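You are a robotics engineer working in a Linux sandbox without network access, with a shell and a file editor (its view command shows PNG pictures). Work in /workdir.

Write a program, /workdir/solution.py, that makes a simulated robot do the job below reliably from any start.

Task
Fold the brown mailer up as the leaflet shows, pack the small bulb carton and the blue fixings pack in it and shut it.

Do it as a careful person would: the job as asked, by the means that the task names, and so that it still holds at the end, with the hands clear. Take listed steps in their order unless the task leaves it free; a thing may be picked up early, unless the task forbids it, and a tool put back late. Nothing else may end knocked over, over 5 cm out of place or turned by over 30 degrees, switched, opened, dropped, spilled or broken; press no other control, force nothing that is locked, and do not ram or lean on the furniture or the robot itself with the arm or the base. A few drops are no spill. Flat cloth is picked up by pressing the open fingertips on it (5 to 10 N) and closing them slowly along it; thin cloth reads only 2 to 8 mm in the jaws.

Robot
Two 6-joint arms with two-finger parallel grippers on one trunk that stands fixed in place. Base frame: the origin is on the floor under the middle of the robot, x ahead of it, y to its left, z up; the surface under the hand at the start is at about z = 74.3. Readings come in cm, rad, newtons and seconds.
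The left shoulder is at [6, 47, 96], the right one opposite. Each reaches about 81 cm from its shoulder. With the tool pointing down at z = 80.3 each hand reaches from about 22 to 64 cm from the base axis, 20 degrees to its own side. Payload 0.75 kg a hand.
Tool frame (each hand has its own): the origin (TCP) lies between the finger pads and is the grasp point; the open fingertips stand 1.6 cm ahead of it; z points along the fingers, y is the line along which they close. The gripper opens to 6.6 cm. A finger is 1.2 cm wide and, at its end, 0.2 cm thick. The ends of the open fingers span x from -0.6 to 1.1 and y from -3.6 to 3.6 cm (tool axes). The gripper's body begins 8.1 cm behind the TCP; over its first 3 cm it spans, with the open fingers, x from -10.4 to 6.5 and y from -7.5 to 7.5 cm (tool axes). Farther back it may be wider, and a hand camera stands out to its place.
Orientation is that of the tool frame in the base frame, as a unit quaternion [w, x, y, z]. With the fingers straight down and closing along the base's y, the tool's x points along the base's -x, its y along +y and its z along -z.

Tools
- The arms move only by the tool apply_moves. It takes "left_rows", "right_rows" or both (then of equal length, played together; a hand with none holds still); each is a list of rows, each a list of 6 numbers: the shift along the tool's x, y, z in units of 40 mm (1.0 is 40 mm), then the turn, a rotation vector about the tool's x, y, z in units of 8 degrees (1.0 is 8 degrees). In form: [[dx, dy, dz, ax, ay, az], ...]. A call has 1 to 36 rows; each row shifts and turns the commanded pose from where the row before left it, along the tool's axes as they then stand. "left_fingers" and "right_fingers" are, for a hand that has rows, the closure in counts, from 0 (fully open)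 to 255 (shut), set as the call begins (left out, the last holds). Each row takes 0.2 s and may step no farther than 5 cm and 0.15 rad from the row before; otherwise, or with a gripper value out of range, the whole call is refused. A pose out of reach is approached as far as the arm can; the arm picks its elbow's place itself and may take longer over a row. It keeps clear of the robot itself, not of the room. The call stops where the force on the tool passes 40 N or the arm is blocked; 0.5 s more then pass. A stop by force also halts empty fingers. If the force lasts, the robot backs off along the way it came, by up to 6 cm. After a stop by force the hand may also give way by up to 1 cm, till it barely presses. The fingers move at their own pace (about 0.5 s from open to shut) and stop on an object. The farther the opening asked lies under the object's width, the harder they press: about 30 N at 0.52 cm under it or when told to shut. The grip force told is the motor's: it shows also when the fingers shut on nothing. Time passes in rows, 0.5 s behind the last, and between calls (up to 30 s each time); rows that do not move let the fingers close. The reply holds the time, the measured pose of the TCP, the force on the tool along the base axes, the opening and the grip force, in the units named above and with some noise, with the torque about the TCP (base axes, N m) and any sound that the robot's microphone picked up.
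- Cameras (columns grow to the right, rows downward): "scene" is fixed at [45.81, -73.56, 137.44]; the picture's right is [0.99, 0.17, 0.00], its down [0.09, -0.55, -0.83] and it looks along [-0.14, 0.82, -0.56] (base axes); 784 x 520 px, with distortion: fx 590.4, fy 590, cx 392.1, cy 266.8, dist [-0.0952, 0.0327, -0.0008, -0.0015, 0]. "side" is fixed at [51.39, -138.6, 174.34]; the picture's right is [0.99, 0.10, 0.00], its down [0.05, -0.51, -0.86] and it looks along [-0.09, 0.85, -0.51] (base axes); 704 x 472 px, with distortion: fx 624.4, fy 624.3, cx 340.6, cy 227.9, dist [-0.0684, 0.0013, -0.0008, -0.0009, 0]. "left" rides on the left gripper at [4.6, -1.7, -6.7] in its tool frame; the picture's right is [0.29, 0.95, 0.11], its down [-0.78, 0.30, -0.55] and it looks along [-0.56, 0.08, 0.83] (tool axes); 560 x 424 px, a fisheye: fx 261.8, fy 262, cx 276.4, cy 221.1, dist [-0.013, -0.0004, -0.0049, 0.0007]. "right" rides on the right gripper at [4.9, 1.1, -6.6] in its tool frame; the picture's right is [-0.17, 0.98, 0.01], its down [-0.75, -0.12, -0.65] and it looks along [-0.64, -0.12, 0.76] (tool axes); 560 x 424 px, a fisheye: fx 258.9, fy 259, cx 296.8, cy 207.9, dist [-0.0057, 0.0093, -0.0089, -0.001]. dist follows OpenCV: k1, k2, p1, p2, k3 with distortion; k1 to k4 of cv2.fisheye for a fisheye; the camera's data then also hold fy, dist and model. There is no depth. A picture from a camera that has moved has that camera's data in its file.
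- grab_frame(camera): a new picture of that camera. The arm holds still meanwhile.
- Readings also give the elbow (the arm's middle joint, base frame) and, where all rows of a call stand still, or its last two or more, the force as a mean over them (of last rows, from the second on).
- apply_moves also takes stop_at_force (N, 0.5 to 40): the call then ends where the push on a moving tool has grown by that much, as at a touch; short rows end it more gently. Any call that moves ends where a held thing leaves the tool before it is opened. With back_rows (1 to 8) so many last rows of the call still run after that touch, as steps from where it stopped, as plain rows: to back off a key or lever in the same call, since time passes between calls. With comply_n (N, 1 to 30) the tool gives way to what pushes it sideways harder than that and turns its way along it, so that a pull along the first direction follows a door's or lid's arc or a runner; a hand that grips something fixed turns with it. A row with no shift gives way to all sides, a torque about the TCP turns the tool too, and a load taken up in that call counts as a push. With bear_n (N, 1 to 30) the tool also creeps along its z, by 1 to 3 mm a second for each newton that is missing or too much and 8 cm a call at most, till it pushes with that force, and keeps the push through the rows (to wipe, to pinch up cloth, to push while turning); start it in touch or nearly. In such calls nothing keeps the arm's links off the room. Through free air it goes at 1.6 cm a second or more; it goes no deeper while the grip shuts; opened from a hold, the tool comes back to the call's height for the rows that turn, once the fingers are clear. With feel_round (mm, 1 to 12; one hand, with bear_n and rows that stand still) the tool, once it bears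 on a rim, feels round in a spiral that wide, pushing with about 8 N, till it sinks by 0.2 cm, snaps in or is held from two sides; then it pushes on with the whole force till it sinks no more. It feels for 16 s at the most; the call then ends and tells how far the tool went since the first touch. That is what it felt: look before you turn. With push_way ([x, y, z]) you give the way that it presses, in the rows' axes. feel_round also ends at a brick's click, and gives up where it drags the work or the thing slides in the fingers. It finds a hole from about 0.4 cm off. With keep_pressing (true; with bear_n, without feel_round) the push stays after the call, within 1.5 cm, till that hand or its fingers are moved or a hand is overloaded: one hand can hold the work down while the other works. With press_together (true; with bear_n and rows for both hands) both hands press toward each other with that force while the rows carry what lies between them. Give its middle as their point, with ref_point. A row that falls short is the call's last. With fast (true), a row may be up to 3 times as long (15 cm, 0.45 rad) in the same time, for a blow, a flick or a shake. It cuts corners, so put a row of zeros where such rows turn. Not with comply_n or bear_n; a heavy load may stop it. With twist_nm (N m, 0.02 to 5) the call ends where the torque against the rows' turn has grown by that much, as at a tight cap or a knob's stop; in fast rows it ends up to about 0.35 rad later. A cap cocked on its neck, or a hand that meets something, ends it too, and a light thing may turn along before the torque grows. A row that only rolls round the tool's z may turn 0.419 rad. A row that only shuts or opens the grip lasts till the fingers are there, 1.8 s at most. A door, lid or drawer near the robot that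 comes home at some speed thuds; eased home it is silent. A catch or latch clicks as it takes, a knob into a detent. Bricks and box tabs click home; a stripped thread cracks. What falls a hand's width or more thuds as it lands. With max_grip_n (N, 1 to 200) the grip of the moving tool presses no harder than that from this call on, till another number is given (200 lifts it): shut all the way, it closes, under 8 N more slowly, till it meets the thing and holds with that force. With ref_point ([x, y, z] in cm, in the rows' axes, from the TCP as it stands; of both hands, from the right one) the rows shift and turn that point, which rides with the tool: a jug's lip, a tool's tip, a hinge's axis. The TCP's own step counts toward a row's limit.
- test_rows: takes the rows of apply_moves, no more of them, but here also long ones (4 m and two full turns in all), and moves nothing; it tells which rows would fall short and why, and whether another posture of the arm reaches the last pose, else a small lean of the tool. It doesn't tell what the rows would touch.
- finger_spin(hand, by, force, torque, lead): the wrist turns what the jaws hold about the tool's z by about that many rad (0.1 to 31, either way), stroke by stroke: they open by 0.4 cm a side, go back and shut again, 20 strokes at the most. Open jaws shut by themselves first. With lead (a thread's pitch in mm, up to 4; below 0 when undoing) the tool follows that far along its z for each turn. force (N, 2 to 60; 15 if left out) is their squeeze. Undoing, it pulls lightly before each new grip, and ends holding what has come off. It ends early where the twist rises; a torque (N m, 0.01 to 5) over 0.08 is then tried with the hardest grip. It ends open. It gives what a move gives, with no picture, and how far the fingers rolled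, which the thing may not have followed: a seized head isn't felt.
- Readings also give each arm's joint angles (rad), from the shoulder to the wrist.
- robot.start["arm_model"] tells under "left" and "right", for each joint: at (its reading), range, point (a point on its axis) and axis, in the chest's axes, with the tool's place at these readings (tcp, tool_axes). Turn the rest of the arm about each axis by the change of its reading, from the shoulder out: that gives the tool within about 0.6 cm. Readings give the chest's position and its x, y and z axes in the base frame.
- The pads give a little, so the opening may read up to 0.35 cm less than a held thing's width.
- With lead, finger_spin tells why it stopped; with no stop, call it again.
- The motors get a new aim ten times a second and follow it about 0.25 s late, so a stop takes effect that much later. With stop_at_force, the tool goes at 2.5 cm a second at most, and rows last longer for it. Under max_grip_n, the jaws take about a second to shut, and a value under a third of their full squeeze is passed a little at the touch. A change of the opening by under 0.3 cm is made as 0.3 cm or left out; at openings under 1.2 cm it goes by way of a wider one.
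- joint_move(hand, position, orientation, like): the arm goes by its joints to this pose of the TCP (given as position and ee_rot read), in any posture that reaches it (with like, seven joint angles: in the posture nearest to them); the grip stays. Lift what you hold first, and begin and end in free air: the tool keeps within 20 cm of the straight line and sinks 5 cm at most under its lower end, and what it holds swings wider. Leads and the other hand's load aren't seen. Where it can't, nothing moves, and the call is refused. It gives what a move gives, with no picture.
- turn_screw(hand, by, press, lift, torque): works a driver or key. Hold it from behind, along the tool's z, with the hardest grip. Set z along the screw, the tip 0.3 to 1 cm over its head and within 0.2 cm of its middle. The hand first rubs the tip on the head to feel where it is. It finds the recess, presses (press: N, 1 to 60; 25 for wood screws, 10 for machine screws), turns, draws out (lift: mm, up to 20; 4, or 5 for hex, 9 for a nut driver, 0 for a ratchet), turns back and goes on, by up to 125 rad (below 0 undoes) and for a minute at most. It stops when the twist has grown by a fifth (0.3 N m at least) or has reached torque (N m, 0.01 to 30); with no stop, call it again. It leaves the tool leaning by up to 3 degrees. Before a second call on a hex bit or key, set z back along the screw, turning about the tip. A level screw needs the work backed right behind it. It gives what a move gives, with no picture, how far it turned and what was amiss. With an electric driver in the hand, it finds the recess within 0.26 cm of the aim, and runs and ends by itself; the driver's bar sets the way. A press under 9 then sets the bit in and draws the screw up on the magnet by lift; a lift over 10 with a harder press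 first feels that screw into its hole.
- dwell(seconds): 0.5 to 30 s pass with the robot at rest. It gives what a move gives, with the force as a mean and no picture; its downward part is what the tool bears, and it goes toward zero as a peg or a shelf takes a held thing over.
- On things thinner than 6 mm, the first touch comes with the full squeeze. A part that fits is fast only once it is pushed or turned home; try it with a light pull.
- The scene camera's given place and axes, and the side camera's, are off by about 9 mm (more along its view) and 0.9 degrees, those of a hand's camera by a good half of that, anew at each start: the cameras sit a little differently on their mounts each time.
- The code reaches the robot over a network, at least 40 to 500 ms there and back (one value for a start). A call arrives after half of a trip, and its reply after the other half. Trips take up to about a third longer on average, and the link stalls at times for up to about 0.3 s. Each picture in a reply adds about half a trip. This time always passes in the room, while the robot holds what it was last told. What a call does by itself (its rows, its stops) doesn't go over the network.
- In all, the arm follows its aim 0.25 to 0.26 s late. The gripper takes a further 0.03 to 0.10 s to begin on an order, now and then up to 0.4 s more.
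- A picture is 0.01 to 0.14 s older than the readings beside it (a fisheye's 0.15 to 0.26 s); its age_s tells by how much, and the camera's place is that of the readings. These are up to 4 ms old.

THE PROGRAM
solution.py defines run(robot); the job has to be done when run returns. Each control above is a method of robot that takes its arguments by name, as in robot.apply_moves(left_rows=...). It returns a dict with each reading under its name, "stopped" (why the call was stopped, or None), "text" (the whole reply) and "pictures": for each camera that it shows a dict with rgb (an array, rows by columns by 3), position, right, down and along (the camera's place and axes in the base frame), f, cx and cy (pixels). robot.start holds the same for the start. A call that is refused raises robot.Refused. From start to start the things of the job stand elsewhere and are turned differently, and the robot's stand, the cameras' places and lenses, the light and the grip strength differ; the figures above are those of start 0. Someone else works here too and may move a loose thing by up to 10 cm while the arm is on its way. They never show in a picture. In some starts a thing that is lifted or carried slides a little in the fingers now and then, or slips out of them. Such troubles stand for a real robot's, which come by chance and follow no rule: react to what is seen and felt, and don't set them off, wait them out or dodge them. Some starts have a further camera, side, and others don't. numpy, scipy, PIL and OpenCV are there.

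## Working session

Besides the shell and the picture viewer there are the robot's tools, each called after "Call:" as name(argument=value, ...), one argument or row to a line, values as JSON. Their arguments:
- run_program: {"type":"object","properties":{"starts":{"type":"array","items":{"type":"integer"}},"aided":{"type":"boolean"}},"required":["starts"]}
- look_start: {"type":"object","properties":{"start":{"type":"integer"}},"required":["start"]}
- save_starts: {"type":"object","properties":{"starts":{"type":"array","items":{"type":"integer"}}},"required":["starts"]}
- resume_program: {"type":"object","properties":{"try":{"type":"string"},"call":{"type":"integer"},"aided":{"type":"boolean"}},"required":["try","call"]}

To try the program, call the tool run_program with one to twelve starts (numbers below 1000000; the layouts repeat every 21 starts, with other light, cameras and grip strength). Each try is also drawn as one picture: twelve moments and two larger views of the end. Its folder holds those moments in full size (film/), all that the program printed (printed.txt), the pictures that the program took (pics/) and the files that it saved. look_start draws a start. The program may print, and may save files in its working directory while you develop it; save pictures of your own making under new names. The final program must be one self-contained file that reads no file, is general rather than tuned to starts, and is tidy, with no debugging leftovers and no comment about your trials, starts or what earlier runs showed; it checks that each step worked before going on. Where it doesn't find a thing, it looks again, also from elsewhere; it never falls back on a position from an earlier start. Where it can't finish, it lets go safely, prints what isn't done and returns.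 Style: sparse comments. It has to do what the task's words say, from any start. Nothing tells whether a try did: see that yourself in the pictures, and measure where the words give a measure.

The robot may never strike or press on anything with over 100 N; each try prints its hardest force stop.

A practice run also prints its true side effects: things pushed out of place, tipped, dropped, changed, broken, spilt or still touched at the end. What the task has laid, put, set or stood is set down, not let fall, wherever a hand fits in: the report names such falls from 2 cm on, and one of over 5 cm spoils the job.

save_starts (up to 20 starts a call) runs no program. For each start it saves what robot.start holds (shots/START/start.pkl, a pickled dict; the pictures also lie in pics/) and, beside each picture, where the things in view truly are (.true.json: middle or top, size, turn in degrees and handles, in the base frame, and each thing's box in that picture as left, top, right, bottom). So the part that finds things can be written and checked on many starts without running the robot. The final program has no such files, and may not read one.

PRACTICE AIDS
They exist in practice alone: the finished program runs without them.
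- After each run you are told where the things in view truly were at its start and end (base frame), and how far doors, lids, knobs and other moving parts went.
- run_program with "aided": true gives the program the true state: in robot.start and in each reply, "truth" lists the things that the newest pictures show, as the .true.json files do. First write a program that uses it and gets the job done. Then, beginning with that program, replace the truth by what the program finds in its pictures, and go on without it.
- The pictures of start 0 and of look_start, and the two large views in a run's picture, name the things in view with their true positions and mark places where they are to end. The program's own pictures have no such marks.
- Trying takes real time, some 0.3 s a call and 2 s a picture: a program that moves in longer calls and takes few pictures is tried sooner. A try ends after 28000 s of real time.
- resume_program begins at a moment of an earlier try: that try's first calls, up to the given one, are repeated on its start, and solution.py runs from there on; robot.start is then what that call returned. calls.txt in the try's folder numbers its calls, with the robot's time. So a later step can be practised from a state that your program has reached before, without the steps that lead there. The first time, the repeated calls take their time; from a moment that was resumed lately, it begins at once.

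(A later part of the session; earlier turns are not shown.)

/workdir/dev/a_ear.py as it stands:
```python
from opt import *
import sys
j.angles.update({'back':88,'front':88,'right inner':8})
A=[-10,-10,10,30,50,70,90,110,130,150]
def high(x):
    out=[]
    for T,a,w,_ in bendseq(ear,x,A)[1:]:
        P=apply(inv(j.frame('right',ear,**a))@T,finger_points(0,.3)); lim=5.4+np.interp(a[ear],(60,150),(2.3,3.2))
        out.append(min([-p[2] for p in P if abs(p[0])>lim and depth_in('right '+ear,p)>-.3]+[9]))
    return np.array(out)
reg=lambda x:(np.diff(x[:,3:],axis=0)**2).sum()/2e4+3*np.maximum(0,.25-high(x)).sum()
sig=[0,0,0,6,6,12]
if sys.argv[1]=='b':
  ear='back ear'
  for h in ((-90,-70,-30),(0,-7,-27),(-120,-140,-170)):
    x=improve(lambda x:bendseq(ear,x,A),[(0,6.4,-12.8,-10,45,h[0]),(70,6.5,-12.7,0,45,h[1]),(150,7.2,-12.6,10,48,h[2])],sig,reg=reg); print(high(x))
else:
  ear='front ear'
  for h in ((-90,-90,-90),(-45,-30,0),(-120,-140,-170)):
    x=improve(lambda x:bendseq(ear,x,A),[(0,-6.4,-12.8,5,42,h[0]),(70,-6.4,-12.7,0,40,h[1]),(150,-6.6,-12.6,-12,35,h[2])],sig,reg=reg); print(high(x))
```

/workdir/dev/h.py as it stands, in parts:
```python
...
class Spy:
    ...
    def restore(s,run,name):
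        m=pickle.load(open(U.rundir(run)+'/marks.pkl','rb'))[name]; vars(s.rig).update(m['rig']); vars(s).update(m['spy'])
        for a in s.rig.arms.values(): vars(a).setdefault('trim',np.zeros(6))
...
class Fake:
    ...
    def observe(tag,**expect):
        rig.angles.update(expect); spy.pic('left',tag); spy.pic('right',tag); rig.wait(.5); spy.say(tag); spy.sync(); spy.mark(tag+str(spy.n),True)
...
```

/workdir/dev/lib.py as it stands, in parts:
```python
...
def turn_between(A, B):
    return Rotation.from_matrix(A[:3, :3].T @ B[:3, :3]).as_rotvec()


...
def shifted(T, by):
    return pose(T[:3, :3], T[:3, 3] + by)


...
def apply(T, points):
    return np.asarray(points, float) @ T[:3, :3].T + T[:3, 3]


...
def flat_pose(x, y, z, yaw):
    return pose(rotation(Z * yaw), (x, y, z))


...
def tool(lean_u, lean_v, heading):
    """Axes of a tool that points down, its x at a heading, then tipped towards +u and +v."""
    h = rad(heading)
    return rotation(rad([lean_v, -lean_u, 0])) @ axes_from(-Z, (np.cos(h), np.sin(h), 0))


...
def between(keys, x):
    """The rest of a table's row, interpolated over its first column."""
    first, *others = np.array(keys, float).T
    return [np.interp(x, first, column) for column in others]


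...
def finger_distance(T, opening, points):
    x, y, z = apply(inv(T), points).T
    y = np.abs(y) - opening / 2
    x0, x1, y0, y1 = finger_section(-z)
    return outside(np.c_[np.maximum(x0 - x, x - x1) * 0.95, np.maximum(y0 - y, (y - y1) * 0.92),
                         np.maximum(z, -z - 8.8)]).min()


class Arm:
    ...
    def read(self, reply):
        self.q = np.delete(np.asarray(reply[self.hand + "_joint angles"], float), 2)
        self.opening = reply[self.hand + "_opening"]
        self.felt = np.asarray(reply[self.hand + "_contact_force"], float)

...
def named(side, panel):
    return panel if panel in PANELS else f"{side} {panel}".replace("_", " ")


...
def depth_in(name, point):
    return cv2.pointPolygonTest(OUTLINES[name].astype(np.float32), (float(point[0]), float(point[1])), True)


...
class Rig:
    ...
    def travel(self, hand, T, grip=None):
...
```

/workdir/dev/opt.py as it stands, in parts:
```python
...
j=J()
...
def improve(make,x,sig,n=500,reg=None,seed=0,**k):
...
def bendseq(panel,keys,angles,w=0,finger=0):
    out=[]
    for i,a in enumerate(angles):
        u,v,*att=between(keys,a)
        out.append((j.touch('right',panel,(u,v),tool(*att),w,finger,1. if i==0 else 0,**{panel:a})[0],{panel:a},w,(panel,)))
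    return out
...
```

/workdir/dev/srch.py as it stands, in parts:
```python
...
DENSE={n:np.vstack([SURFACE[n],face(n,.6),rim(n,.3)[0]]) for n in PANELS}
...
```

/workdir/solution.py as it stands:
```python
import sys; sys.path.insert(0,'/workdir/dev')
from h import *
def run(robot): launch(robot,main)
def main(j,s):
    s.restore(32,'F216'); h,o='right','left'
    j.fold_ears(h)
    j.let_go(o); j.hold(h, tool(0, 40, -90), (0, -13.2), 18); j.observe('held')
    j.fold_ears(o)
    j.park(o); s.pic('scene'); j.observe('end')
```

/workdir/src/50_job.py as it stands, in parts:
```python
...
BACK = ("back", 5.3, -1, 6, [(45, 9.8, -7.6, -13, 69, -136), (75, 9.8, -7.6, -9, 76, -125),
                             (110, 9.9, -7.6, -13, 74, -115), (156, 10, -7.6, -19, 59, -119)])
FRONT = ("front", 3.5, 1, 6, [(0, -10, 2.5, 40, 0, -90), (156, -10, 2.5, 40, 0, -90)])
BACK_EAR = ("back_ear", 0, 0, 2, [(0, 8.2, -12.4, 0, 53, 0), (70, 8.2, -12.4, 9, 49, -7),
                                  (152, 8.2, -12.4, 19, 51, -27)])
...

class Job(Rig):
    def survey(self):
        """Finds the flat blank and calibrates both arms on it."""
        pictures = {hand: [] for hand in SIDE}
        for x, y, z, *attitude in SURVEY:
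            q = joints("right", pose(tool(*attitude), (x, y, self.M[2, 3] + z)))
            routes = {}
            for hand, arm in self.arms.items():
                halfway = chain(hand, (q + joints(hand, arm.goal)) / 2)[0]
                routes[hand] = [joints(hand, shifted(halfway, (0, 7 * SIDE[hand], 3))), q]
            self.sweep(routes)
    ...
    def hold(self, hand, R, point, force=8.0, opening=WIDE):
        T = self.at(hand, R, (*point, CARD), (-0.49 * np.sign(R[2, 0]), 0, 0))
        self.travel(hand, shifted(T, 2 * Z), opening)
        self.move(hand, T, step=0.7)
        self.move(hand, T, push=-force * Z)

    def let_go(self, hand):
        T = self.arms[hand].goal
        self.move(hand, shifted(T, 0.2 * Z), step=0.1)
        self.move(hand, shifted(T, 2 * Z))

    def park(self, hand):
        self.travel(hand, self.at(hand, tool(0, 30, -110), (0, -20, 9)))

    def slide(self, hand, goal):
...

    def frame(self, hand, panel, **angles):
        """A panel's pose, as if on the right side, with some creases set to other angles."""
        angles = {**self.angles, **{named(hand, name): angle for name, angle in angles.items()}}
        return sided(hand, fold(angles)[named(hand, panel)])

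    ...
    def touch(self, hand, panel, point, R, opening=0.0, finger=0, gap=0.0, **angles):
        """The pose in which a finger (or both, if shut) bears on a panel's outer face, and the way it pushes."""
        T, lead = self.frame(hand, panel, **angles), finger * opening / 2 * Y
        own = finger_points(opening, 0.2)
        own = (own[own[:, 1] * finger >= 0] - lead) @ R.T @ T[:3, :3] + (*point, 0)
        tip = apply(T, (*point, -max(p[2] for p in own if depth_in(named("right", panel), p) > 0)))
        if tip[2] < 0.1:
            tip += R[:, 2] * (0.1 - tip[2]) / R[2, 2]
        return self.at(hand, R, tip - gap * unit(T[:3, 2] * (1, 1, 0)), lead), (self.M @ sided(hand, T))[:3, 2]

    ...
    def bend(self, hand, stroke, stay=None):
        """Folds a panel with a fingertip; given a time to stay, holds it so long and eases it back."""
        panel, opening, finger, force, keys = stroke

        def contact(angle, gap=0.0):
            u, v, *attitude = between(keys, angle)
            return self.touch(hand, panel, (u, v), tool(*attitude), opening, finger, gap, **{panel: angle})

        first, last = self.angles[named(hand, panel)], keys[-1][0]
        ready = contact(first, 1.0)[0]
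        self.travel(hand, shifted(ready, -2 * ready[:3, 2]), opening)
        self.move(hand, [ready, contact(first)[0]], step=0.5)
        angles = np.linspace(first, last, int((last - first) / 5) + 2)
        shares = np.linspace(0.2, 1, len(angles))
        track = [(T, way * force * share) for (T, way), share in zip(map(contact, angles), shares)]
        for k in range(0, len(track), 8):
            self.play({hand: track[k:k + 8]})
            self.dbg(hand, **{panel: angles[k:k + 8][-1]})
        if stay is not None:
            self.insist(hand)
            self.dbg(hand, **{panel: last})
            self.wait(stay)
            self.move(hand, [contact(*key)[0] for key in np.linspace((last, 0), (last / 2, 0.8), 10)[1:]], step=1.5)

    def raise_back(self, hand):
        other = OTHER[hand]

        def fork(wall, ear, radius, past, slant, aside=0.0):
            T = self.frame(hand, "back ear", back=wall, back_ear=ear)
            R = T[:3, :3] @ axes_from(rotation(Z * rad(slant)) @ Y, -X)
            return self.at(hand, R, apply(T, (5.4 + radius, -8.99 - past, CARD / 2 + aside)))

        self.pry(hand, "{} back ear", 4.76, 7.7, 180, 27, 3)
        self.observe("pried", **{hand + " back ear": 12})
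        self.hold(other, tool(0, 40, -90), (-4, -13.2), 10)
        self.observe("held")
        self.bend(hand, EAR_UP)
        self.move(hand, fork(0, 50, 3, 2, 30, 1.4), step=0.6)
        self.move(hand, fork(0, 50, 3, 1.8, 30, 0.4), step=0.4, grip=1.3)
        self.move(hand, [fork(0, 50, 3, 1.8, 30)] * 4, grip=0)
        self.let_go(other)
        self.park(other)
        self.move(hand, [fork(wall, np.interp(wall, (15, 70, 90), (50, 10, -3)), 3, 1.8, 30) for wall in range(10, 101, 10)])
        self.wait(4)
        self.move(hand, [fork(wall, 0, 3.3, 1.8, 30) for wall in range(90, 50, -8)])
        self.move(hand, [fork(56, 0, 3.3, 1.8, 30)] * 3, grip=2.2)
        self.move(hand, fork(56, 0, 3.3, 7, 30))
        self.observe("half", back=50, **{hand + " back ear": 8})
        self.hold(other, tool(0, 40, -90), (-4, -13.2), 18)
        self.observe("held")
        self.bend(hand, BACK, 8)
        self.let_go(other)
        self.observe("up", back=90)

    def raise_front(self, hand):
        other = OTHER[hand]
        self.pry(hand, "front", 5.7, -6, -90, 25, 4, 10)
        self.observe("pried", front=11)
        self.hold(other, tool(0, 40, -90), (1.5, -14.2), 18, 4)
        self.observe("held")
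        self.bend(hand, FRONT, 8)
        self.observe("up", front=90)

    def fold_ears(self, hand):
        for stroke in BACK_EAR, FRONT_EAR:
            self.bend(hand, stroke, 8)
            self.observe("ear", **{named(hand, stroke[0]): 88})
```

```bash
cd /workdir/dev; python3 - <<'E'
s=open('a_ear.py').read(); s=s[:s.index("if sys.argv")]+'''
ear='front ear'
for k in eval(sys.argv[1]):
    x=improve(lambda x:bendseq(ear,x,A),[(0,-6.4,-12.8,*k[0]),(70,-6.4,-12.7,*k[1]),(150,-6.7,-12.6,*k[2])],sig,reg=reg); print(high(x))
'''
open('a_ear2.py','w').write(s)
E
(python3 a_ear2.py "[((24,0,0),(5,24,10),(-18,26,-20)),((24,0,0),(0,30,-20),(-18,26,-35))]" > /tmp/b.txt & python3 a_ear2.py "[((30,0,150),(5,26,120),(-18,26,130)),((5,40,180),(0,40,180),(-15,35,170))]"; wait; cat /tmp/b.txt)
```

```text
[[0.0, -6.4, -12.8, 50.8, 22.6, 158.9], [70.0, -6.4, -12.7, 0.7, 45.9, 155.0], [150.0, -6.7, -12.6, -3.1, 39.2, 159.7]] {'j': -0.8, 'body': 0.9, 'tab': 0.7, 'plat': 0.8, 'fing': 1.2}
[0.4  0.32 0.26 0.31 0.47 0.44 0.49 0.39 0.33]
[[0.0, -6.4, -12.8, 14.0, 47.3, 219.0], [70.0, -6.4, -12.7, 7.1, 44.8, 193.3], [150.0, -6.7, -12.6, -2.3, 42.9, 153.5]] {'j': 2.0, 'body': 1.3, 'tab': 1.3, 'plat': 7.1, 'fing': 1.3}
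[0.33 0.24 0.25 0.3  0.36 0.59 0.45 0.37 0.47]
[[0.0, -6.4, -12.8, 44.8, 3.1, 41.6], [70.0, -6.4, -12.7, 11.6, 49.1, 15.4], [150.0, -6.7, -12.6, -17.2, 33.5, -33.9]] {'j': -0.5, 'body': 0.3, 'tab': 0.2, 'plat': -0.0, 'fing': 1.3}
[0.38 0.41 0.5  0.44 0.56 0.62 0.35 0.29 0.38]
[[0.0, -6.4, -12.8, 41.6, 11.7, 22.9], [70.0, -6.4, -12.7, 3.0, 49.9, -11.2], [150.0, -6.7, -12.6, -19.0, 24.3, -36.1]] {'j': -0.6, 'body': -0.1, 'tab': 0.3, 'plat': 0.0, 'fing': 1.3}
[0.3  0.44 0.35 0.31 0.62 0.39 0.29 0.25 0.25]
```

```bash
cd /workdir; python3 - <<'E'
import re
p='src/50_job.py'; s=open(p).read()
a=s.index('BACK_EAR = '); b=s.index('\n\nclass Job')
s=s[:a]+'''BACK_EAR = ("back_ear", 0, 0, 1.5, [(0, 6.4, -12.8, -2, 41, 49), (70, 6.5, -12.7, 2, 42, 1),
                                    (150, 7.2, -12.6, 16, 48, -27)])
FRONT_EAR = ("front_ear", 0, 0, 1.5, [(0, -6.4, -12.8, 14, 47, -141), (70, -6.4, -12.7, 7, 45, -167),
                                      (150, -6.7, -12.6, -2, 43, -206)])
'''+s[b:]
open(p,'w').write(s)
E
dev/dry 6 | grep -v q345
```

```text
calls 281 time 142
```

Call:
resume_program(
  try="032_start6",
  call=216,
  aided=true,
)

```text
start 6: the program ran to its end; ended at 493 s after 94 calls; force stops 0; side effects: spares box right side is still touched; picture: runs/034_start6/film.png
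truly, at the start (base frame, cm): brown mailer middle [36.0, 5.0, 74.0], turned -97.0 degrees; small bulb carton middle [30.2, -29.1, 75.6], turned -107.0 degrees; brown mailer inside top [36.4, 5.0, 74.2], turned -97.0 degrees; blue fixings pack middle [34.4, 39.0, 74.8], turned -94.0 degrees; brown mailer left wall top middle [37.8, 20.4, 74.0], turned to 0.0 degrees (shut 90.0, open 0.0); brown mailer left inner wall middle [38.2, 23.6, 74.0], turned to 0.0 degrees (shut 90.0, open 0.0); brown mailer left outer wall middle [37.4, 17.2, 74.0], turned to -0.0 degrees (shut 90.0, open 0.0); brown mailer left front ear middle [29.2, 17.3, 74.0], turned to -0.0 degrees (shut 90.0, open 0.0); brown mailer left back ear middle [45.4, 15.4, 74.0], turned to 0.0 degrees (shut 90.0, open 0.0); brown mailer front wall middle [27.8, 6.0, 74.0], turned to 0.0 degrees (shut 90.0, open 0.0); brown mailer back wall middle [44.3, 4.1, 74.0], turned to -0.0 degrees (shut 90.0, open 0.0); brown mailer left lid wing middle [53.6, 13.4, 74.0], turned to 0.0 degrees (shut 90.0, open 0.0); brown mailer right front ear middle [26.6, -5.3, 74.0], turned to -0.0 degrees (shut 90.0, open 0.0); brown mailer right outer wall middle [34.6, -7.1, 74.0], turned to -0.0 degrees (shut 90.0, open 0.0); brown mailer right wall top middle [34.2, -10.3, 74.0], turned to 0.0 degrees (shut 90.0, open 0.0); brown mailer right inner wall middle [33.9, -13.5, 74.0], turned to 0.0 degrees (shut 90.0, open 0.0)
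truly, at the end (base frame, cm): brown mailer middle [41.4, 1.2, 74.0], turned -86.0 degrees; small bulb carton middle [30.2, -29.1, 75.6], turned -107.0 degrees; brown mailer inside top [41.8, 1.3, 74.2], turned -86.0 degrees; blue fixings pack middle [34.4, 39.0, 74.8], turned -94.0 degrees; brown mailer right outer wall middle [42.2, -11.0, 74.0], turned to -0.0 degrees (shut 90.0, open 0.0); brown mailer right wall top middle [42.5, -14.2, 74.0], turned to 0.5 degrees (shut 90.0, open 0.0); brown mailer right inner wall middle [42.7, -17.4, 74.4], turned to 6.6 degrees (shut 90.0, open 0.0); brown mailer right front ear middle [38.5, -8.2, 77.1], turned to 85.2 degrees (shut 90.0, open 0.0); brown mailer right back ear middle [46.3, -7.7, 77.5], turned to 84.6 degrees (shut 90.0, open 0.0); brown mailer left inner wall middle [40.0, 19.8, 74.4], turned to 6.7 degrees (shut 90.0, open 0.0); brown mailer left wall top middle [40.2, 16.7, 74.1], turned to 0.9 degrees (shut 90.0, open 0.0); brown mailer right lid wing middle [51.9, -8.4, 84.2], turned to 0.0 degrees (shut 90.0, open 0.0); brown mailer left outer wall middle [40.5, 13.4, 74.1], turned to 0.0 degrees (shut 90.0, open 0.0); brown mailer left lid wing middle [50.4, 12.2, 84.2], turned to 0.1 degrees (shut 90.0, open 0.0); brown mailer left front ear middle [37.2, 10.1, 77.1], turned to 87.0 degrees (shut 90.0, open 0.0); brown mailer left back ear middle [45.0, 10.5, 77.5], turned to 89.7 degrees (shut 90.0, open 0.0)
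truly, parts that move: brown mailer left wall top turns from 90 (shut) to 0 (open) degrees: 0 at the start, 0 to 0.9 on the way, 0.9 at the end; brown mailer left inner wall turns from 90 (shut) to 0 (open) degrees: 0 at the start, 0 to 6.7 on the way, 6.7 at the end; brown mailer left outer wall turns from 90 (shut) to 0 (open) degrees: -0 at the start, -0.1 to 0.7 on the way, 0 at the end; brown mailer left front ear turns from 90 (shut) to 0 (open) degrees: -0 at the start, -15.1 to 153.7 on the way, 87 at the end; brown mailer left back ear turns from 90 (shut) to 0 (open) degrees: 0 at the start, 0 to 151.1 on the way, 89.7 at the end; brown mailer front wall turns from 90 (shut) to 0 (open) degrees: 0 at the start, 0 to 89.1 on the way, 81.2 at the end; brown mailer back wall turns from 90 (shut) to 0 (open) degrees: -0 at the start, -0 to 74.7 on the way, 66.7 at the end; brown mailer left lid wing turns from 90 (shut) to 0 (open) degrees: 0 at the start, 0 to 0.1 on the way, 0.1 at the end
```

```bash
cd /workdir; dev/o -t end -n 3 -w 520
```

```text
== runs/034_start6
223 d33 r 4.8,-12.6,1.5 lag 4,0,0 F 9,2,-4 g0.00 dM 0.0,0.0,0.1,0.0 tilt1 F=89 B=75 lbe=4 lfe=-15 li=7 rbe=27 rfe=-15 ri=7
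225 d72 r 2.5,-10.3,2.0 lag 0,3,-2 F 7,2,-6 g0.00 dM 0.0,0.0,0.1,0.0 tilt1 B=73 rbe=71
227 d111 r 2.4,-7.8,2.5 lag 0,2,0 F 4,3,0 g0.00 rbe=109
229 d150 r 4.0,-6.0,2.7 lag 3,1,2 F -5,-4,4 g0.00 B=68 rbe=147
232 d150 r 3.8,-6.1,2.4 lag 1,0,-1 F 2,1,0 g0.00 rbe=144
237 ear rbe=85
241 d19 r -4.7,-12.4,1.4 lag 1,4,2 F -5,-3,3 g0.00 rfe=20
243 d58 r -2.4,-11.3,1.3 lag 1,2,1 F -5,-3,3 g0.00 rfe=58
245 d97 r -1.6,-8.8,1.5 lag 1,2,1 F -5,-4,4 g0.00 rfe=95
247 d135 r -2.6,-6.3,1.6 lag -2,5,2 F -4,-5,3 g0.00 F=83 rfe=138
249 d150 r -3.3,-5.7,1.7 lag -3,5,2 F -4,-4,3 g0.00 F=82 rfe=153
252 d150 r -3.0,-6.0,1.5 lag 1,2,0 F 2,1,1 g0.00 rfe=147
257 ear rfe=85
267 held dM -0.1,0.1,0.0,-0.2
272 d38 l 4.3,12.4,1.6 lag 0,0,-1 F 7,-2,-6 g0.00 dM 0.0,0.0,0.1,-0.0 lbe=34
274 d77 l 2.6,10.2,2.3 lag 0,-1,-2 F 7,-2,-5 g0.00 dM 0.0,0.0,0.2,-0.0 tilt1 lbe=72
276 d116 l 2.8,7.7,2.7 lag 0,0,-1 F -1,2,3 g0.00 dM 0.0,0.0,0.0,-0.1 lbe=112
278 d150 l 4.2,6.1,2.7 lag 2,0,0 F -4,4,4 g0.00 B=67 lbe=150
279 d150 l 4.2,6.1,2.7 lag 2,0,0 F -4,4,4 g0.00
284 ear lbe=90
288 d19 l -5.1,12.6,0.9 lag 0,-3,-3 F -4,2,2 g0.00 lfe=18
290 d58 l -2.7,11.3,1.5 lag 0,-2,0 F -5,3,4 g0.00 lfe=58
292 d97 l -1.7,8.8,1.8 lag 2,-2,0 F -4,5,2 g0.00 lfe=94
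294 d135 l -2.7,6.4,1.8 lag -1,-4,0 F -4,4,2 g0.00 lfe=138
296 d150 l -3.4,5.8,1.8 lag -1,-4,1 F -3,4,3 g0.00 lfe=153
300 d150 l -3.4,6.2,1.5 lag -2,0,-3 F 4,-2,-1 g0.00 lfe=149
305 ear lfe=87
310 end
2
```

View /workdir/tmp/a.png

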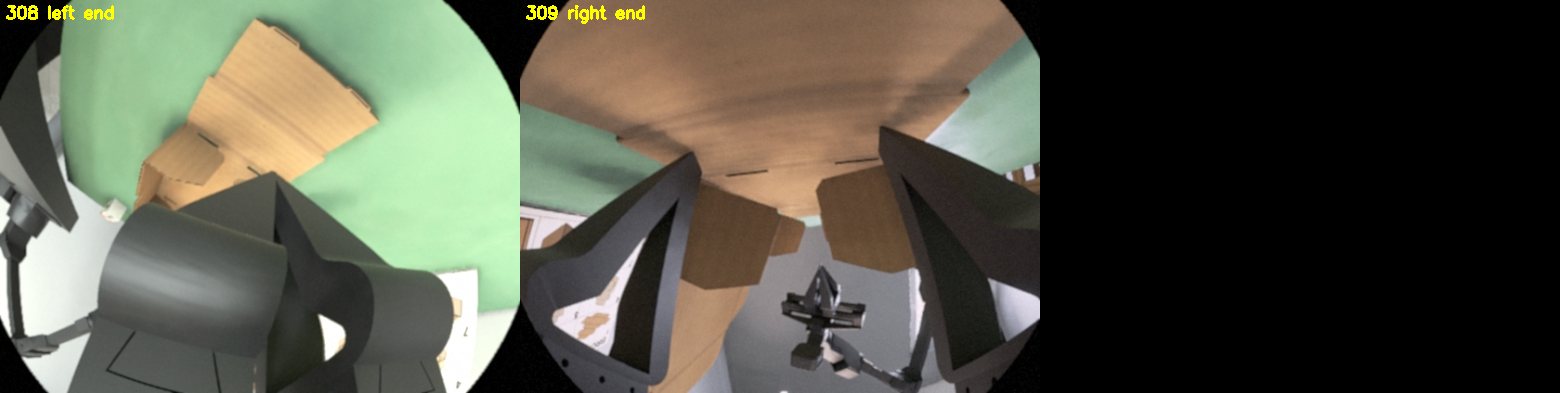

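```bash
cd /workdir; python3 - <<'E'
p='src/50_job.py'; s=open(p).read()
s=s.replace('''        tip = apply(T, (*point, -max(p[2] for p in own if depth_in(named("right", panel), p) > 0)))''','''        under = max(PANELS, key=lambda name: depth_in(name, point))
        tip = apply(T, (*point, -max(p[2] for p in own if depth_in(under, p) > 0)))''')
open(p,'w').write(s)
E
dev/build; cd dev; cat > a_wall.py <<'E'
from opt import *
import sys
def reg(x):
    r=(np.diff(x[:,3:],axis=0)**2).sum()/2e4
    for a in A:
        n=j.frame('right','back',back=a)[:3,2]; r+=20*max(0,.42-tool(*between(x,a)[2:])[:,2]@n)
    return r
sig=[0,0,0,5,5,10]; Ms=[flat_pose(32,-4,74,.08),flat_pose(35,0,74,-.08),flat_pose(35,-4,74,.08)]; j.angles.update({'right back ear':5,'right inner':8})
A=[45,45,55,65,80,95,110,125,140,158]
sk=lambda q:[(T,a,w,('wing','lid')) for T,a,w,_ in q]
for hd in eval(sys.argv[1]):
    k=[[45,15,-9,-32,75,hd], [100, 15, -9, -22, 65, hd], [158.0, 15, -9, -10, 55, hd]]
    x=improve(lambda x:sk(bendseq('back',x,A)),k,sig,n=500,reg=reg,Ms=Ms)
E
(python3 a_wall.py "(-90,-50)" > /tmp/b.txt & python3 a_wall.py "(-130,-180)"; wait; cat /tmp/b.txt)
```

```text
[[45.0, 15.0, -9.0, -50.3, 78.5, -106.1], [100.0, 15.0, -9.0, -40.6, 74.7, -106.1], [158.0, 15.0, -9.0, -33.3, 65.3, -106.6]] {'j': -3.9, 'body': 0.8, 'tab': -0.7, 'plat': 11.0, 'fing': 5.3}
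[[45.0, 15.0, -9.0, -54.8, 69.7, -119.2], [100.0, 15.0, -9.0, -34.4, 70.5, -125.5], [158.0, 15.0, -9.0, -32.3, 62.6, -131.4]] {'j': -3.7, 'body': 0.0, 'tab': -0.9, 'plat': 10.3, 'fing': 5.7}
[[45.0, 15.0, -9.0, -49.4, 79.9, -103.5], [100.0, 15.0, -9.0, -41.5, 70.9, -98.4], [158.0, 15.0, -9.0, -39.4, 63.6, -96.2]] {'j': -3.9, 'body': 0.3, 'tab': -0.6, 'plat': 11.6, 'fing': 4.2}
[[45.0, 15.0, -9.0, -46.5, 84.7, -18.2], [100.0, 15.0, -9.0, -43.3, 69.3, -31.8], [158.0, 15.0, -9.0, -44.3, 57.2, -37.0]] {'j': -3.2, 'body': 0.0, 'tab': -1.7, 'plat': 11.8, 'fing': 5.6}
```

```bash
cd /workdir/dev; cat > a_wall.py <<'E'
from opt import *
import sys
def other(x):
    out=[]
    for T,a,w,_ in bendseq('back',x,A,W,-1)[1:]:
        F=j.frame('right','back',**a); D=apply(F,np.vstack([DENSE['right wing'],DENSE['lid'],DENSE['tuck']])); D=D[apply(inv(T),D)[:,1]>0]
        out.append(finger_distance(T,w,D)-.15 if len(D) else 3)
    return np.array(out)
def reg(x):
    r=(np.diff(x[:,3:],axis=0)**2).sum()/2e4
    for a in A:
        n=j.frame('right','back',back=a)[:3,2]; r+=20*max(0,np.interp(a,(45,100),least)-tool(*between(x,a)[2:])[:,2]@n)
    return r+(2*np.maximum(0,1-other(x)).sum() if W else 0)
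sig=[0,0,0,5,5,10]; Ms=[flat_pose(32,-4,74,.08),flat_pose(34,-1,74,-.08),flat_pose(34,-4,74,.08)]; j.angles.update({'right back ear':5,'right inner':8})
A=[45,45,55,65,80,95,110,125,140,150,158]
sk=lambda q:[(T,a,w,('wing','lid')) for T,a,w,_ in q]
for W,least,u,hd in eval(sys.argv[1]):
    k=[[45,u,-9.3,-8,85,hd[0]], [100, u, -9.3, -8, 75, hd[1]], [158.0, u, -9.3, -8, 60, hd[2]]]
    x=improve(lambda x:sk(bendseq('back',x,A,W,-(W>0))),k,sig,n=400,reg=reg,Ms=Ms)
    if W: print(other(x))
E
(python3 a_wall.py "[(0,(.15,.3),15.5,(-110,-100,-90)),(0,(.0,.15),15.5,(135,160,180))]" > /tmp/b.txt & python3 a_wall.py "[(6.6,(-.1,0),16.5,(-120,-100,-90)),(4.5,(-.1,0),16,(-120,-90,-70))]"; wait; cat /tmp/b.txt)
```

```text
[[45.0, 16.5, -9.3, -13.2, 70.4, -123.5], [100.0, 16.5, -9.3, -13.3, 73.4, -109.9], [158.0, 16.5, -9.3, -30.6, 55.6, -104.7]] {'j': 2.4, 'body': 4.2, 'tab': 5.1, 'plat': 5.6, 'fing': 4.1}
[3.   3.   3.   6.54 4.6  3.29 2.03 1.66 2.32 2.91]
[[45.0, 16.0, -9.3, -12.9, 70.7, -117.6], [100.0, 16.0, -9.3, -12.2, 60.2, -85.8], [158.0, 16.0, -9.3, -2.1, 38.9, -68.0]] {'j': 1.8, 'body': 3.9, 'tab': 5.2, 'plat': 2.8, 'fing': 7.1}
[3.   3.   3.   3.   7.46 4.39 1.99 1.37 1.   0.74]
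[[45.0, 15.5, -9.3, -26.7, 79.8, -115.9], [100.0, 15.5, -9.3, -24.9, 66.2, -116.6], [158.0, 15.5, -9.3, -21.9, 59.4, -113.0]] {'j': -0.5, 'body': 2.3, 'tab': 0.8, 'plat': 9.3, 'fing': 8.5}
[[45.0, 15.5, -9.3, -21.9, 70.1, 234.8], [100.0, 15.5, -9.3, -10.4, 60.3, 225.5], [158.0, 15.5, -9.3, -5.8, 52.8, 218.6]] {'j': 0.3, 'body': 3.2, 'tab': 1.8, 'plat': 6.4, 'fing': 8.8}
```

```bash
cd /workdir; python3 - <<'E'
p='src/50_job.py'; s=open(p).read()
a=s.index('BACK = '); b=s.index('FRONT = ')
s=s[:a]+'''BACK = ("back", WIDE, -1, 2, [(45, 16.3, -9.3, -13, 70, -123), (100, 16.3, -9.3, -14, 72, -110),
                              (162, 16.3, -9.3, -28, 56, -105)])
'''+s[b:]
s=s.replace("tool(0, 40, -90), (-4, -13.2), 18","tool(0, 43, -90), (-1.3, -13.8), 15").replace("tool(0, 40, -90), (-4, -13.2), 10","tool(0, 43, -90), (-1.3, -13.8), 10").replace("tool(0, 40, -90), (1.5, -14.2), 18, 4","tool(0, 43, -90), (1, -13.8), 18")
s=s.replace("(0, -10, 2.5, 40, 0, -90), (156, -10, 2.5, 40, 0, -90)","(0, -10, 2.3, 40, 0, -90), (160, -10.2, 2.3, 40, 0, -90)").replace('FRONT = ("front", 3.5, 1, 6','FRONT = ("front", 3.5, 1, 5')
open(p,'w').write(s)
E
dev/mk 6 <<'E' | cut -c1-150 | head -32
def main(j,s):
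    s.restore(31,'held115'); h,o='left','right'
    j.let_go(o); j.hold(o, tool(0, 43, -90), (-1.3, -13.8), 15); j.observe('held')
    if s.dry:
        for a in (70,90,110,130,150,160): j.dbg(o,back=a)
    j.bend(h, BACK, 8); j.let_go(o); j.observe("up", back=90)
    j.park(h); j.slide(o,flat_pose(42,0,j.M[2,3],0)); j.observe('slid')
    j.raise_front(o); j.fold_ears(o)
    j.let_go(h); j.hold(o, tool(0, 40, -90), (0, -13.2), 12); j.observe('held')
    j.fold_ears(h)
    j.park(h); j.observe('end')
E
```

```text
70 q345 1.8 0.51 -2.5 room 0.31 hands 27.7 plat 7.3 tab 2.1/0.3 xmax 40 body ri 2.4 fing ro -0.0 rt 0.7 rfe 0.8
90 q345 1.8 0.51 -2.5 room 0.31 hands 27.7 plat 7.3 tab 2.1/0.3 xmax 40 body ri 2.4 fing ro -0.0 rt 0.7 rfe 0.8
110 q345 1.8 0.51 -2.5 room 0.31 hands 27.7 plat 7.3 tab 2.1/0.3 xmax 40 body rw 1.3 fing ro -0.0 rbe 0.7 rt 0.7 rfe 0.8
130 q345 1.8 0.51 -2.5 room 0.31 hands 27.7 plat 7.3 tab 2.1/0.3 xmax 40 body ri 2.4 fing ro -0.0 rbe 0.0 rt 0.7 rfe 0.8
150 q345 1.8 0.51 -2.5 room 0.31 hands 27.7 plat 7.3 tab 2.1/0.3 xmax 40 body ri 2.4 fing rbe -0.4 ro -0.0 rt 0.7 rfe 0.8
160 q345 1.8 0.51 -2.5 room 0.31 hands 27.7 plat 7.3 tab 2.1/0.3 xmax 40 body ri 2.4 fing rbe -0.2 ro -0.0 rt 0.7 rfe 0.8
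   warn 124: {'ltable': 0.8}
84 q345 1.4 1.28 -1.8 room 0.51 hands 21.0 plat 18.8 tab 9.3/9.9 xmax 51 body lw 4.3 fing lw -0.0
123 q345 1.4 1.23 -1.9 room 0.61 hands 21.2 plat 12.7 tab 8.6/9.1 xmax 44 body lw 4.4 fing lw -0.0
162 q345 1.3 1.17 -1.9 room 0.52 hands 21.6 plat 7.9 tab 4.6/3.6 xmax 42 body li 4.0 fing lw -0.0
162 q345 1.3 1.17 -1.9 room 0.52 hands 21.6 plat 7.9 tab 4.6/3.6 xmax 42 body li 4.0 fing lw -0.0
   warn 165: {'rplat': 0.45}
   warn 166: {'rplat': 0.77}
46 q345 -0.8 0.97 0.2 room 0.29 hands 7.7 plat 4.1 tab 6.4/3.3 xmax 36 body F 6.7 fing F 0.0
86 q345 -0.8 0.97 0.1 room 0.29 hands 6.8 plat 7.0 tab 7.9/4.7 xmax 39 body F 7.0 fing F 0.0
125 q345 -0.8 0.95 0.1 room 0.24 hands 4.8 plat 10.0 tab 7.2/4.0 xmax 42 body L 6.8 fing F -0.0
160 q345 -0.8 0.93 0.0 room 0.17 hands 3.3 plat 11.9 tab 5.0/1.9 xmax 44 body L 5.0 fing F -0.0
160 q345 -0.8 0.93 0.0 room 0.17 hands 3.3 plat 11.9 tab 5.0/1.9 xmax 44 body L 5.0 fing F -0.0
36 q345 1.2 0.70 2.3 room 0.40 hands 24.2 plat 17.4 tab 2.3/0.9 xmax 53 body rw 2.9 fing rbe -0.0 ro 0.6
76 q345 1.3 0.61 2.6 room 0.33 hands 22.4 plat 14.9 tab 2.6/1.1 xmax 50 body ri 1.8 fing rbe 0.0
115 q345 1.6 0.51 2.6 room 0.31 hands 20.1 plat 13.2 tab 2.2/1.5 xmax 49 body ri 1.7 fing rbe -0.0
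150 q345 1.9 0.48 2.5 room 0.28 hands 18.5 plat 13.4 tab 1.7/1.7 xmax 49 body rw 0.9 fing rbe -0.0
150 q345 1.9 0.48 2.5 room 0.28 hands 18.5 plat 13.4 tab 1.7/1.7 xmax 49 body rw 0.9 fing rbe -0.0
34 q345 1.9 0.57 -1.7 room 0.37 hands 24.4 plat 12.5 tab 2.3/0.8 xmax 47 body ri 2.9 fing rfe -0.0 ro 0.5
73 q345 1.7 0.56 -1.1 room 0.36 hands 22.5 plat 15.1 tab 2.0/0.9 xmax 50 body ri 1.5 fing rfe 0.0 ro 0.6
111 q345 1.5 0.58 -0.5 room 0.38 hands 20.2 plat 16.4 tab 2.3/1.1 xmax 51 body rw 1.6 fing rfe 0.0
150 q345 1.3 0.62 -0.0 room 0.42 hands 18.3 plat 15.9 tab 2.2/1.2 xmax 51 body rw 1.6 fing rfe -0.0 F 0.6
150 q345 1.3 0.62 -0.0 room 0.42 hands 18.3 plat 15.9 tab 2.2/1.2 xmax 51 body rw 1.6 fing rfe -0.0 F 0.6
41 q345 1.2 0.69 2.3 room 0.41 hands 23.3 plat 16.9 tab 2.3/1.0 xmax 52 body lw 3.0 fing lbe 0.0 lo 0.7
81 q345 1.3 0.59 2.6 room 0.33 hands 21.1 plat 14.5 tab 2.6/1.2 xmax 50 body li 1.7 fing lbe -0.0
120 q345 1.7 0.51 2.5 room 0.31 hands 18.7 plat 13.1 tab 2.2/1.5 xmax 49 body li 1.6 fing lbe -0.0
150 q345 1.9 0.48 2.5 room 0.28 hands 17.7 plat 13.4 tab 1.7/1.7 xmax 49 body lw 0.9 fing lbe 0.0
```

```bash
cd /workdir; sed -i 's/(-1.3, -13.8), 15)/(-2.3, -13.8), 16, 4.4)/; s/(-1.3, -13.8), 10)/(-2.3, -13.8), 10, 4.4)/; s/(1, -13.8), 18)/(2.3, -13.8), 18, 4.4)/' src/50_job.py solution.py; dev/dry 6 | cut -c1-150 | sed -n '4,7p;$p'
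```

```text
130 q345 1.9 0.51 -2.5 room 0.31 hands 28.0 plat 6.3 tab 2.1/0.3 xmax 39 body ri 2.4 fing ro -0.0 rt 0.7
150 q345 1.9 0.51 -2.5 room 0.31 hands 28.0 plat 6.3 tab 2.1/0.3 xmax 39 body ri 2.4 fing ro -0.0 rt 0.7
160 q345 1.9 0.51 -2.5 room 0.31 hands 28.0 plat 6.3 tab 2.1/0.3 xmax 39 body ri 2.4 fing ro -0.0 rt 0.7
   warn 125: {'ltable': 0.8}
calls 241 time 240
```

Call:
resume_program(
  try="031_start6",
  call=115,
  aided=true,
)

```text
start 6: the program ran to its end; ended at 286 s after 61 calls; force stops 0; side effects: spares box left side is still touched; picture: runs/035_start6/film.png
truly, at the start (base frame, cm): brown mailer middle [36.0, 5.0, 74.0], turned -97.0 degrees; small bulb carton middle [30.2, -29.1, 75.6], turned -107.0 degrees; brown mailer inside top [36.4, 5.0, 74.2], turned -97.0 degrees; blue fixings pack middle [34.4, 39.0, 74.8], turned -94.0 degrees; brown mailer left wall top middle [37.8, 20.4, 74.0], turned to 0.0 degrees (shut 90.0, open 0.0); brown mailer left inner wall middle [38.2, 23.6, 74.0], turned to 0.0 degrees (shut 90.0, open 0.0); brown mailer left outer wall middle [37.4, 17.2, 74.0], turned to -0.0 degrees (shut 90.0, open 0.0); brown mailer left front ear middle [29.2, 17.3, 74.0], turned to -0.0 degrees (shut 90.0, open 0.0); brown mailer left back ear middle [45.4, 15.4, 74.0], turned to 0.0 degrees (shut 90.0, open 0.0); brown mailer front wall middle [27.8, 6.0, 74.0], turned to 0.0 degrees (shut 90.0, open 0.0); brown mailer back wall middle [44.3, 4.1, 74.0], turned to -0.0 degrees (shut 90.0, open 0.0); brown mailer left lid wing middle [53.6, 13.4, 74.0], turned to 0.0 degrees (shut 90.0, open 0.0); brown mailer right front ear middle [26.6, -5.3, 74.0], turned to -0.0 degrees (shut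 90.0, open 0.0); brown mailer right outer wall middle [34.6, -7.1, 74.0], turned to -0.0 degrees (shut 90.0, open 0.0); brown mailer right wall top middle [34.2, -10.3, 74.0], turned to 0.0 degrees (shut 90.0, open 0.0); brown mailer right inner wall middle [33.9, -13.5, 74.0], turned to 0.0 degrees (shut 90.0, open 0.0)
truly, at the end (base frame, cm): brown mailer middle [40.0, 1.2, 74.1], turned -88.0 degrees; small bulb carton middle [30.2, -29.1, 75.6], turned -107.0 degrees; brown mailer inside top [40.4, 1.3, 74.2], turned -88.0 degrees; blue fixings pack middle [34.4, 39.0, 74.8], turned -94.0 degrees; brown mailer left wall top middle [39.3, 16.7, 74.0], turned to 0.5 degrees (shut 90.0, open 0.0); brown mailer left outer wall middle [39.5, 13.5, 74.0], turned to -0.0 degrees (shut 90.0, open 0.0); brown mailer left back ear middle [45.6, 12.8, 76.7], turned to -2.9 degrees (shut 90.0, open 0.0); brown mailer left inner wall middle [39.2, 19.9, 74.4], turned to 6.6 degrees (shut 90.0, open 0.0); brown mailer front wall middle [31.7, 0.9, 74.6], turned to 11.8 degrees (shut 90.0, open 0.0); brown mailer left front ear middle [31.4, 12.3, 74.6], turned to 0.4 degrees (shut 90.0, open 0.0); brown mailer left lid wing middle [45.4, 11.8, 85.0], turned to 1.4 degrees (shut 90.0, open 0.0); brown mailer back wall middle [45.9, 1.5, 76.9], turned to 78.3 degrees (shut 90.0, open 0.0); brown mailer right front ear middle [32.3, -10.4, 74.6], turned to 0.5 degrees (shut 90.0, open 0.0); brown mailer lid middle [45.9, 1.5, 84.9], turned to 18.8 degrees (shut 90.0, open 0.0); brown mailer tuck flap middle [44.9, 1.4, 92.6], turned to -0.0 degrees (shut 90.0, open 0.0); brown mailer right outer wall middle [40.4, -11.0, 74.1], turned to 0.0 degrees (shut 90.0, open 0.0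)
truly, parts that move: brown mailer left wall top turns from 90 (shut) to 0 (open) degrees: 0 at the start, 0 to 0.5 on the way, 0.5 at the end; brown mailer left inner wall turns from 90 (shut) to 0 (open) degrees: 0 at the start, 0 to 6.6 on the way, 6.6 at the end; brown mailer left outer wall turns from 90 (shut) to 0 (open) degrees: -0 at the start, -1.8 to 0.3 on the way, -0 at the end; brown mailer left front ear turns from 90 (shut) to 0 (open) degrees: -0 at the start, -0 to 0.5 on the way, 0.4 at the end; brown mailer left back ear turns from 90 (shut) to 0 (open) degrees: 0 at the start, -15 to 47.8 on the way, -2.9 at the end; brown mailer front wall turns from 90 (shut) to 0 (open) degrees: 0 at the start, 0 to 29.3 on the way, 11.8 at the end; brown mailer back wall turns from 90 (shut) to 0 (open) degrees: -0 at the start, -0 to 97.7 on the way, 78.3 at the end; brown mailer left lid wing turns from 90 (shut) to 0 (open) degrees: 0 at the start, 0 to 13.5 on the way, 1.4 at the end
```

```bash
cd /workdir; dev/o | cut -c1-150
```

```text
== runs/035_start6
124 held B=50 lbe=6 li=7 rbe=1 rw=1 ri=7
129 d84 l 4.3,9.3,12.6 lag 2,0,-1 F 8,-1,-6 g6.59 L=2 lw=1
131 d123 l -2.6,9.3,11.3 lag 3,-1,-1 F 6,-2,-4 g6.59 L=4 lw=3 lo=-2
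133 d162 l -6.8,9.4,6.2 lag 6,-1,2 F -2,3,7 g6.55 L=37 lbe=-6 lw=14 lo=0 rbe=-6
136 d162 l -7.5,9.4,6.0 lag -1,-1,-1 F 2,0,3 g6.55 lbe=-13 lw=10 rbe=-12
143 up B=86 L=20 lbe=-3 lw=2 rbe=-1
154 slid dM -1.0,0.7,0.1,1.3 B=78 L=19
167 pried dM 0.0,0.2,0.0,-0.2 F=12
174 held dM 0.0,0.0,0.0,-0.0
 ! 176 None ["right hand OOR: row 11 (row 11: the arm would meet the robot's body; short by 1.7 cm and 0.07 rad)"]
Traceback (most recent call last):
 File "/workdir/dev/h.py", line 110, in launch
 try: main(rig,spy)
 ~~~~^^^^^^^^^
 File "solution.py", line 11, in main
 j.raise_front(o); j.fold_ears(o)
 ~~~~~~~~~~~~~^^^
 File "/workdir/dev/lib.py", line 853, in raise_front
 self.bend(hand, FRONT, 8)
 ~~~~~~~~~^^^^^^^^^^^^^^^^
 File "/workdir/dev/lib.py", line 803, in bend
 self.travel(hand, shifted(ready, -2 * ready[:3, 2]), opening)
 ~~~~~~~~~~~^^^^^^^^^^^^^^^^^^^^^^^^^^^^^^^^^^^^^^^^^^^^^^^^^^
 File "/workdir/dev/lib.py", line 674, in travel
 raise Stuck(f"the {hand} hand was stopped on its way")
lib.Stuck: the right hand was stopped on its way
```

```bash
cd /workdir/dev; sed -i 's/-9.3,/V,/g; s/for W,least,u,hd/for W,least,u,V,hd/; s/A=\[45,45/A=[47,47/' a_wall.py; (python3 a_wall.py "[(0,(.1,.25),13.3,-8.3,(-110,-100,-90)),(0,(.0,.15),13.3,-8.3,(-125,-135,-140))]" > /tmp/b.txt & python3 a_wall.py "[(6.6,(-.1,0),14,-9.3,(-120,-110,-120)),(6.6,(-.1,0),13.3,-9,(-120,-120,-150))]"; wait; cat /tmp/b.txt)
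```

```text
[[45.0, 14.0, -9.3, -9.9, 73.0, -127.0], [100.0, 14.0, -9.3, -5.9, 84.9, -98.8], [158.0, 14.0, -9.3, -35.3, 53.5, -131.5]] {'j': 2.5, 'body': 3.2, 'tab': 3.5, 'plat': 9.9, 'fing': 4.7}
[3.   3.   3.   3.   8.07 2.87 0.53 0.99 2.95 4.27]
[[45.0, 13.3, -9.0, -12.1, 70.8, -119.8], [100.0, 13.3, -9.0, -10.3, 78.5, -87.8], [158.0, 13.3, -9.0, -9.5, 62.7, -155.0]] {'j': 2.1, 'body': 2.9, 'tab': 3.4, 'plat': 7.8, 'fing': 3.4}
[3.   3.   3.   3.   3.   3.   0.18 1.   3.08 4.46]
[[45.0, 13.3, -8.3, -27.9, 72.0, -110.8], [100.0, 13.3, -8.3, -24.1, 70.7, -113.0], [158.0, 13.3, -8.3, -15.9, 57.2, -111.7]] {'j': -0.3, 'body': 2.0, 'tab': 0.3, 'plat': 9.8, 'fing': 3.6}
[[45.0, 13.3, -8.3, -22.4, 69.0, -114.4], [100.0, 13.3, -8.3, -9.6, 71.1, -118.5], [158.0, 13.3, -8.3, -11.7, 58.5, -121.7]] {'j': 0.1, 'body': 2.0, 'tab': 0.7, 'plat': 9.7, 'fing': 3.8}
```

```bash
cd /workdir; python3 - <<'E'
p='src/50_job.py'; s=open(p).read()
a=s.index('BACK = '); b=s.index('FRONT = ')
s=s[:a]+'''BACK = ("back", 0, 0, 3.5, [(45, 13.3, -7.8, -22, 69, -114), (100, 13.2, -7.8, -20, 68, -116),
                            (153, 13, -7.8, -15, 50, -118)])
'''+s[b:]
s=s.replace('''        under = max(PANELS, key=lambda name: depth_in(name, point))
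        tip = apply(T, (*point, -max(p[2] for p in own if depth_in(under, p) > 0)))''','''        under = [name for name in PANELS if depth_in(name, point) > -0.6]
        tip = apply(T, (*point, -max(p[2] for p in own for name in under if depth_in(name, p) > 0)))''')
s=s.replace("self.travel(hand, shifted(ready, -2 * ready[:3, 2]), opening)","self.travel(hand, shifted(ready, 2 * Z if way[2] > 0.9 else -3 * ready[:3, 2]), opening)").replace("ready = contact(first, 1.0)[0]","ready, way = contact(first, 1.0)")
s=s.replace('FRONT = ("front", 3.5, 1, 5, [(0, -10, 2.3, 40, 0, -90), (160, -10.2, 2.3, 40, 0, -90)])','FRONT = ("front", 4.5, 1, 5, [(0, -10, 2.3, 38, 0, -90), (158, -10.2, 2.3, 40, 0, -90)])')
s=s.replace('''    def frame(''','''    def place(self, hand, x, y):
        goal = flat_pose(x, y, self.M[2, 3], 0)
        for _ in range(4):
            if np.linalg.norm((self.M - goal)[:2, 3]) < 1.2 and abs(turn_between(self.M, goal)[2]) < rad(5):
                return
            self.slide(hand, goal)
            self.observe("slid")

    def frame(''')
open(p,'w').write(s)
E
dev/mk 6 <<'E' | cut -c1-150 | head -13
def main(j,s):
    s.restore(35,'held124'); h,o='left','right'
    j.bend(h, BACK, 8); j.let_go(o); j.observe("up", back=90)
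    j.park(h); j.place(o,42.5,0)
    j.raise_front(o)
    for k,t in ((BACK_EAR,.5),(FRONT_EAR,.5)): j.bend(o,k,t); j.observe('ear',**{named(o,k[0]):88})
    j.let_go(h); j.hold(o, tool(0, 40, -90), (0, -13.2), 12); j.observe('held')
    for k,t in ((BACK_EAR,30),(FRONT_EAR,3)): j.bend(h,k,t); j.observe('ear',**{named(h,k[0]):88})
    j.park(h); j.observe('end')
E
```

```text
   warn 125: {'ltable': 0.8}
84 q345 1.3 1.33 -1.6 room 0.28 hands 21.7 plat 22.5 tab 5.0/6.9 xmax 56 body lw 2.4 fing lw 0.0 L 0.8
123 q345 1.3 1.14 -1.7 room 0.45 hands 20.5 plat 16.4 tab 5.6/6.5 xmax 49 body lw 2.8 fing L -0.0 lw 0.0
153 q345 1.3 0.95 -1.6 room 0.50 hands 20.0 plat 13.2 tab 4.5/3.7 xmax 46 body lw 3.9 fing L -0.0 lw 0.1
153 q345 1.3 0.95 -1.6 room 0.50 hands 20.0 plat 13.2 tab 4.5/3.7 xmax 46 body lw 3.9 fing L -0.0 lw 0.1
45 q345 -0.8 0.96 0.1 room 0.29 hands 8.4 plat 5.1 tab 7.0/3.2 xmax 37 body F 6.7 fing F -0.0
84 q345 -0.8 0.97 0.1 room 0.29 hands 7.4 plat 7.9 tab 8.3/4.7 xmax 40 body F 7.0 fing F -0.0
124 q345 -0.8 0.96 0.0 room 0.24 hands 5.5 plat 10.9 tab 7.6/4.1 xmax 43 body T 6.4 fing F 0.0
158 q345 -0.8 0.93 0.0 room 0.17 hands 3.6 plat 12.7 tab 5.5/2.0 xmax 45 body L 4.6 fing F -0.0
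158 q345 -0.8 0.93 0.0 room 0.17 hands 3.6 plat 12.7 tab 5.5/2.0 xmax 45 body L 4.6 fing F -0.0
36 q345 1.1 0.71 2.3 room 0.39 hands 24.2 plat 17.9 tab 2.3/0.9 xmax 53 body rw 2.9 fing rbe -0.0 ro 0.6
76 q345 1.3 0.61 2.6 room 0.31 hands 22.3 plat 15.4 tab 2.6/1.1 xmax 50 body ri 1.8 fing rbe 0.0
115 q345 1.6 0.52 2.6 room 0.32 hands 19.9 plat 13.7 tab 2.2/1.5 xmax 50 body ri 1.7 fing rbe 0.0
```

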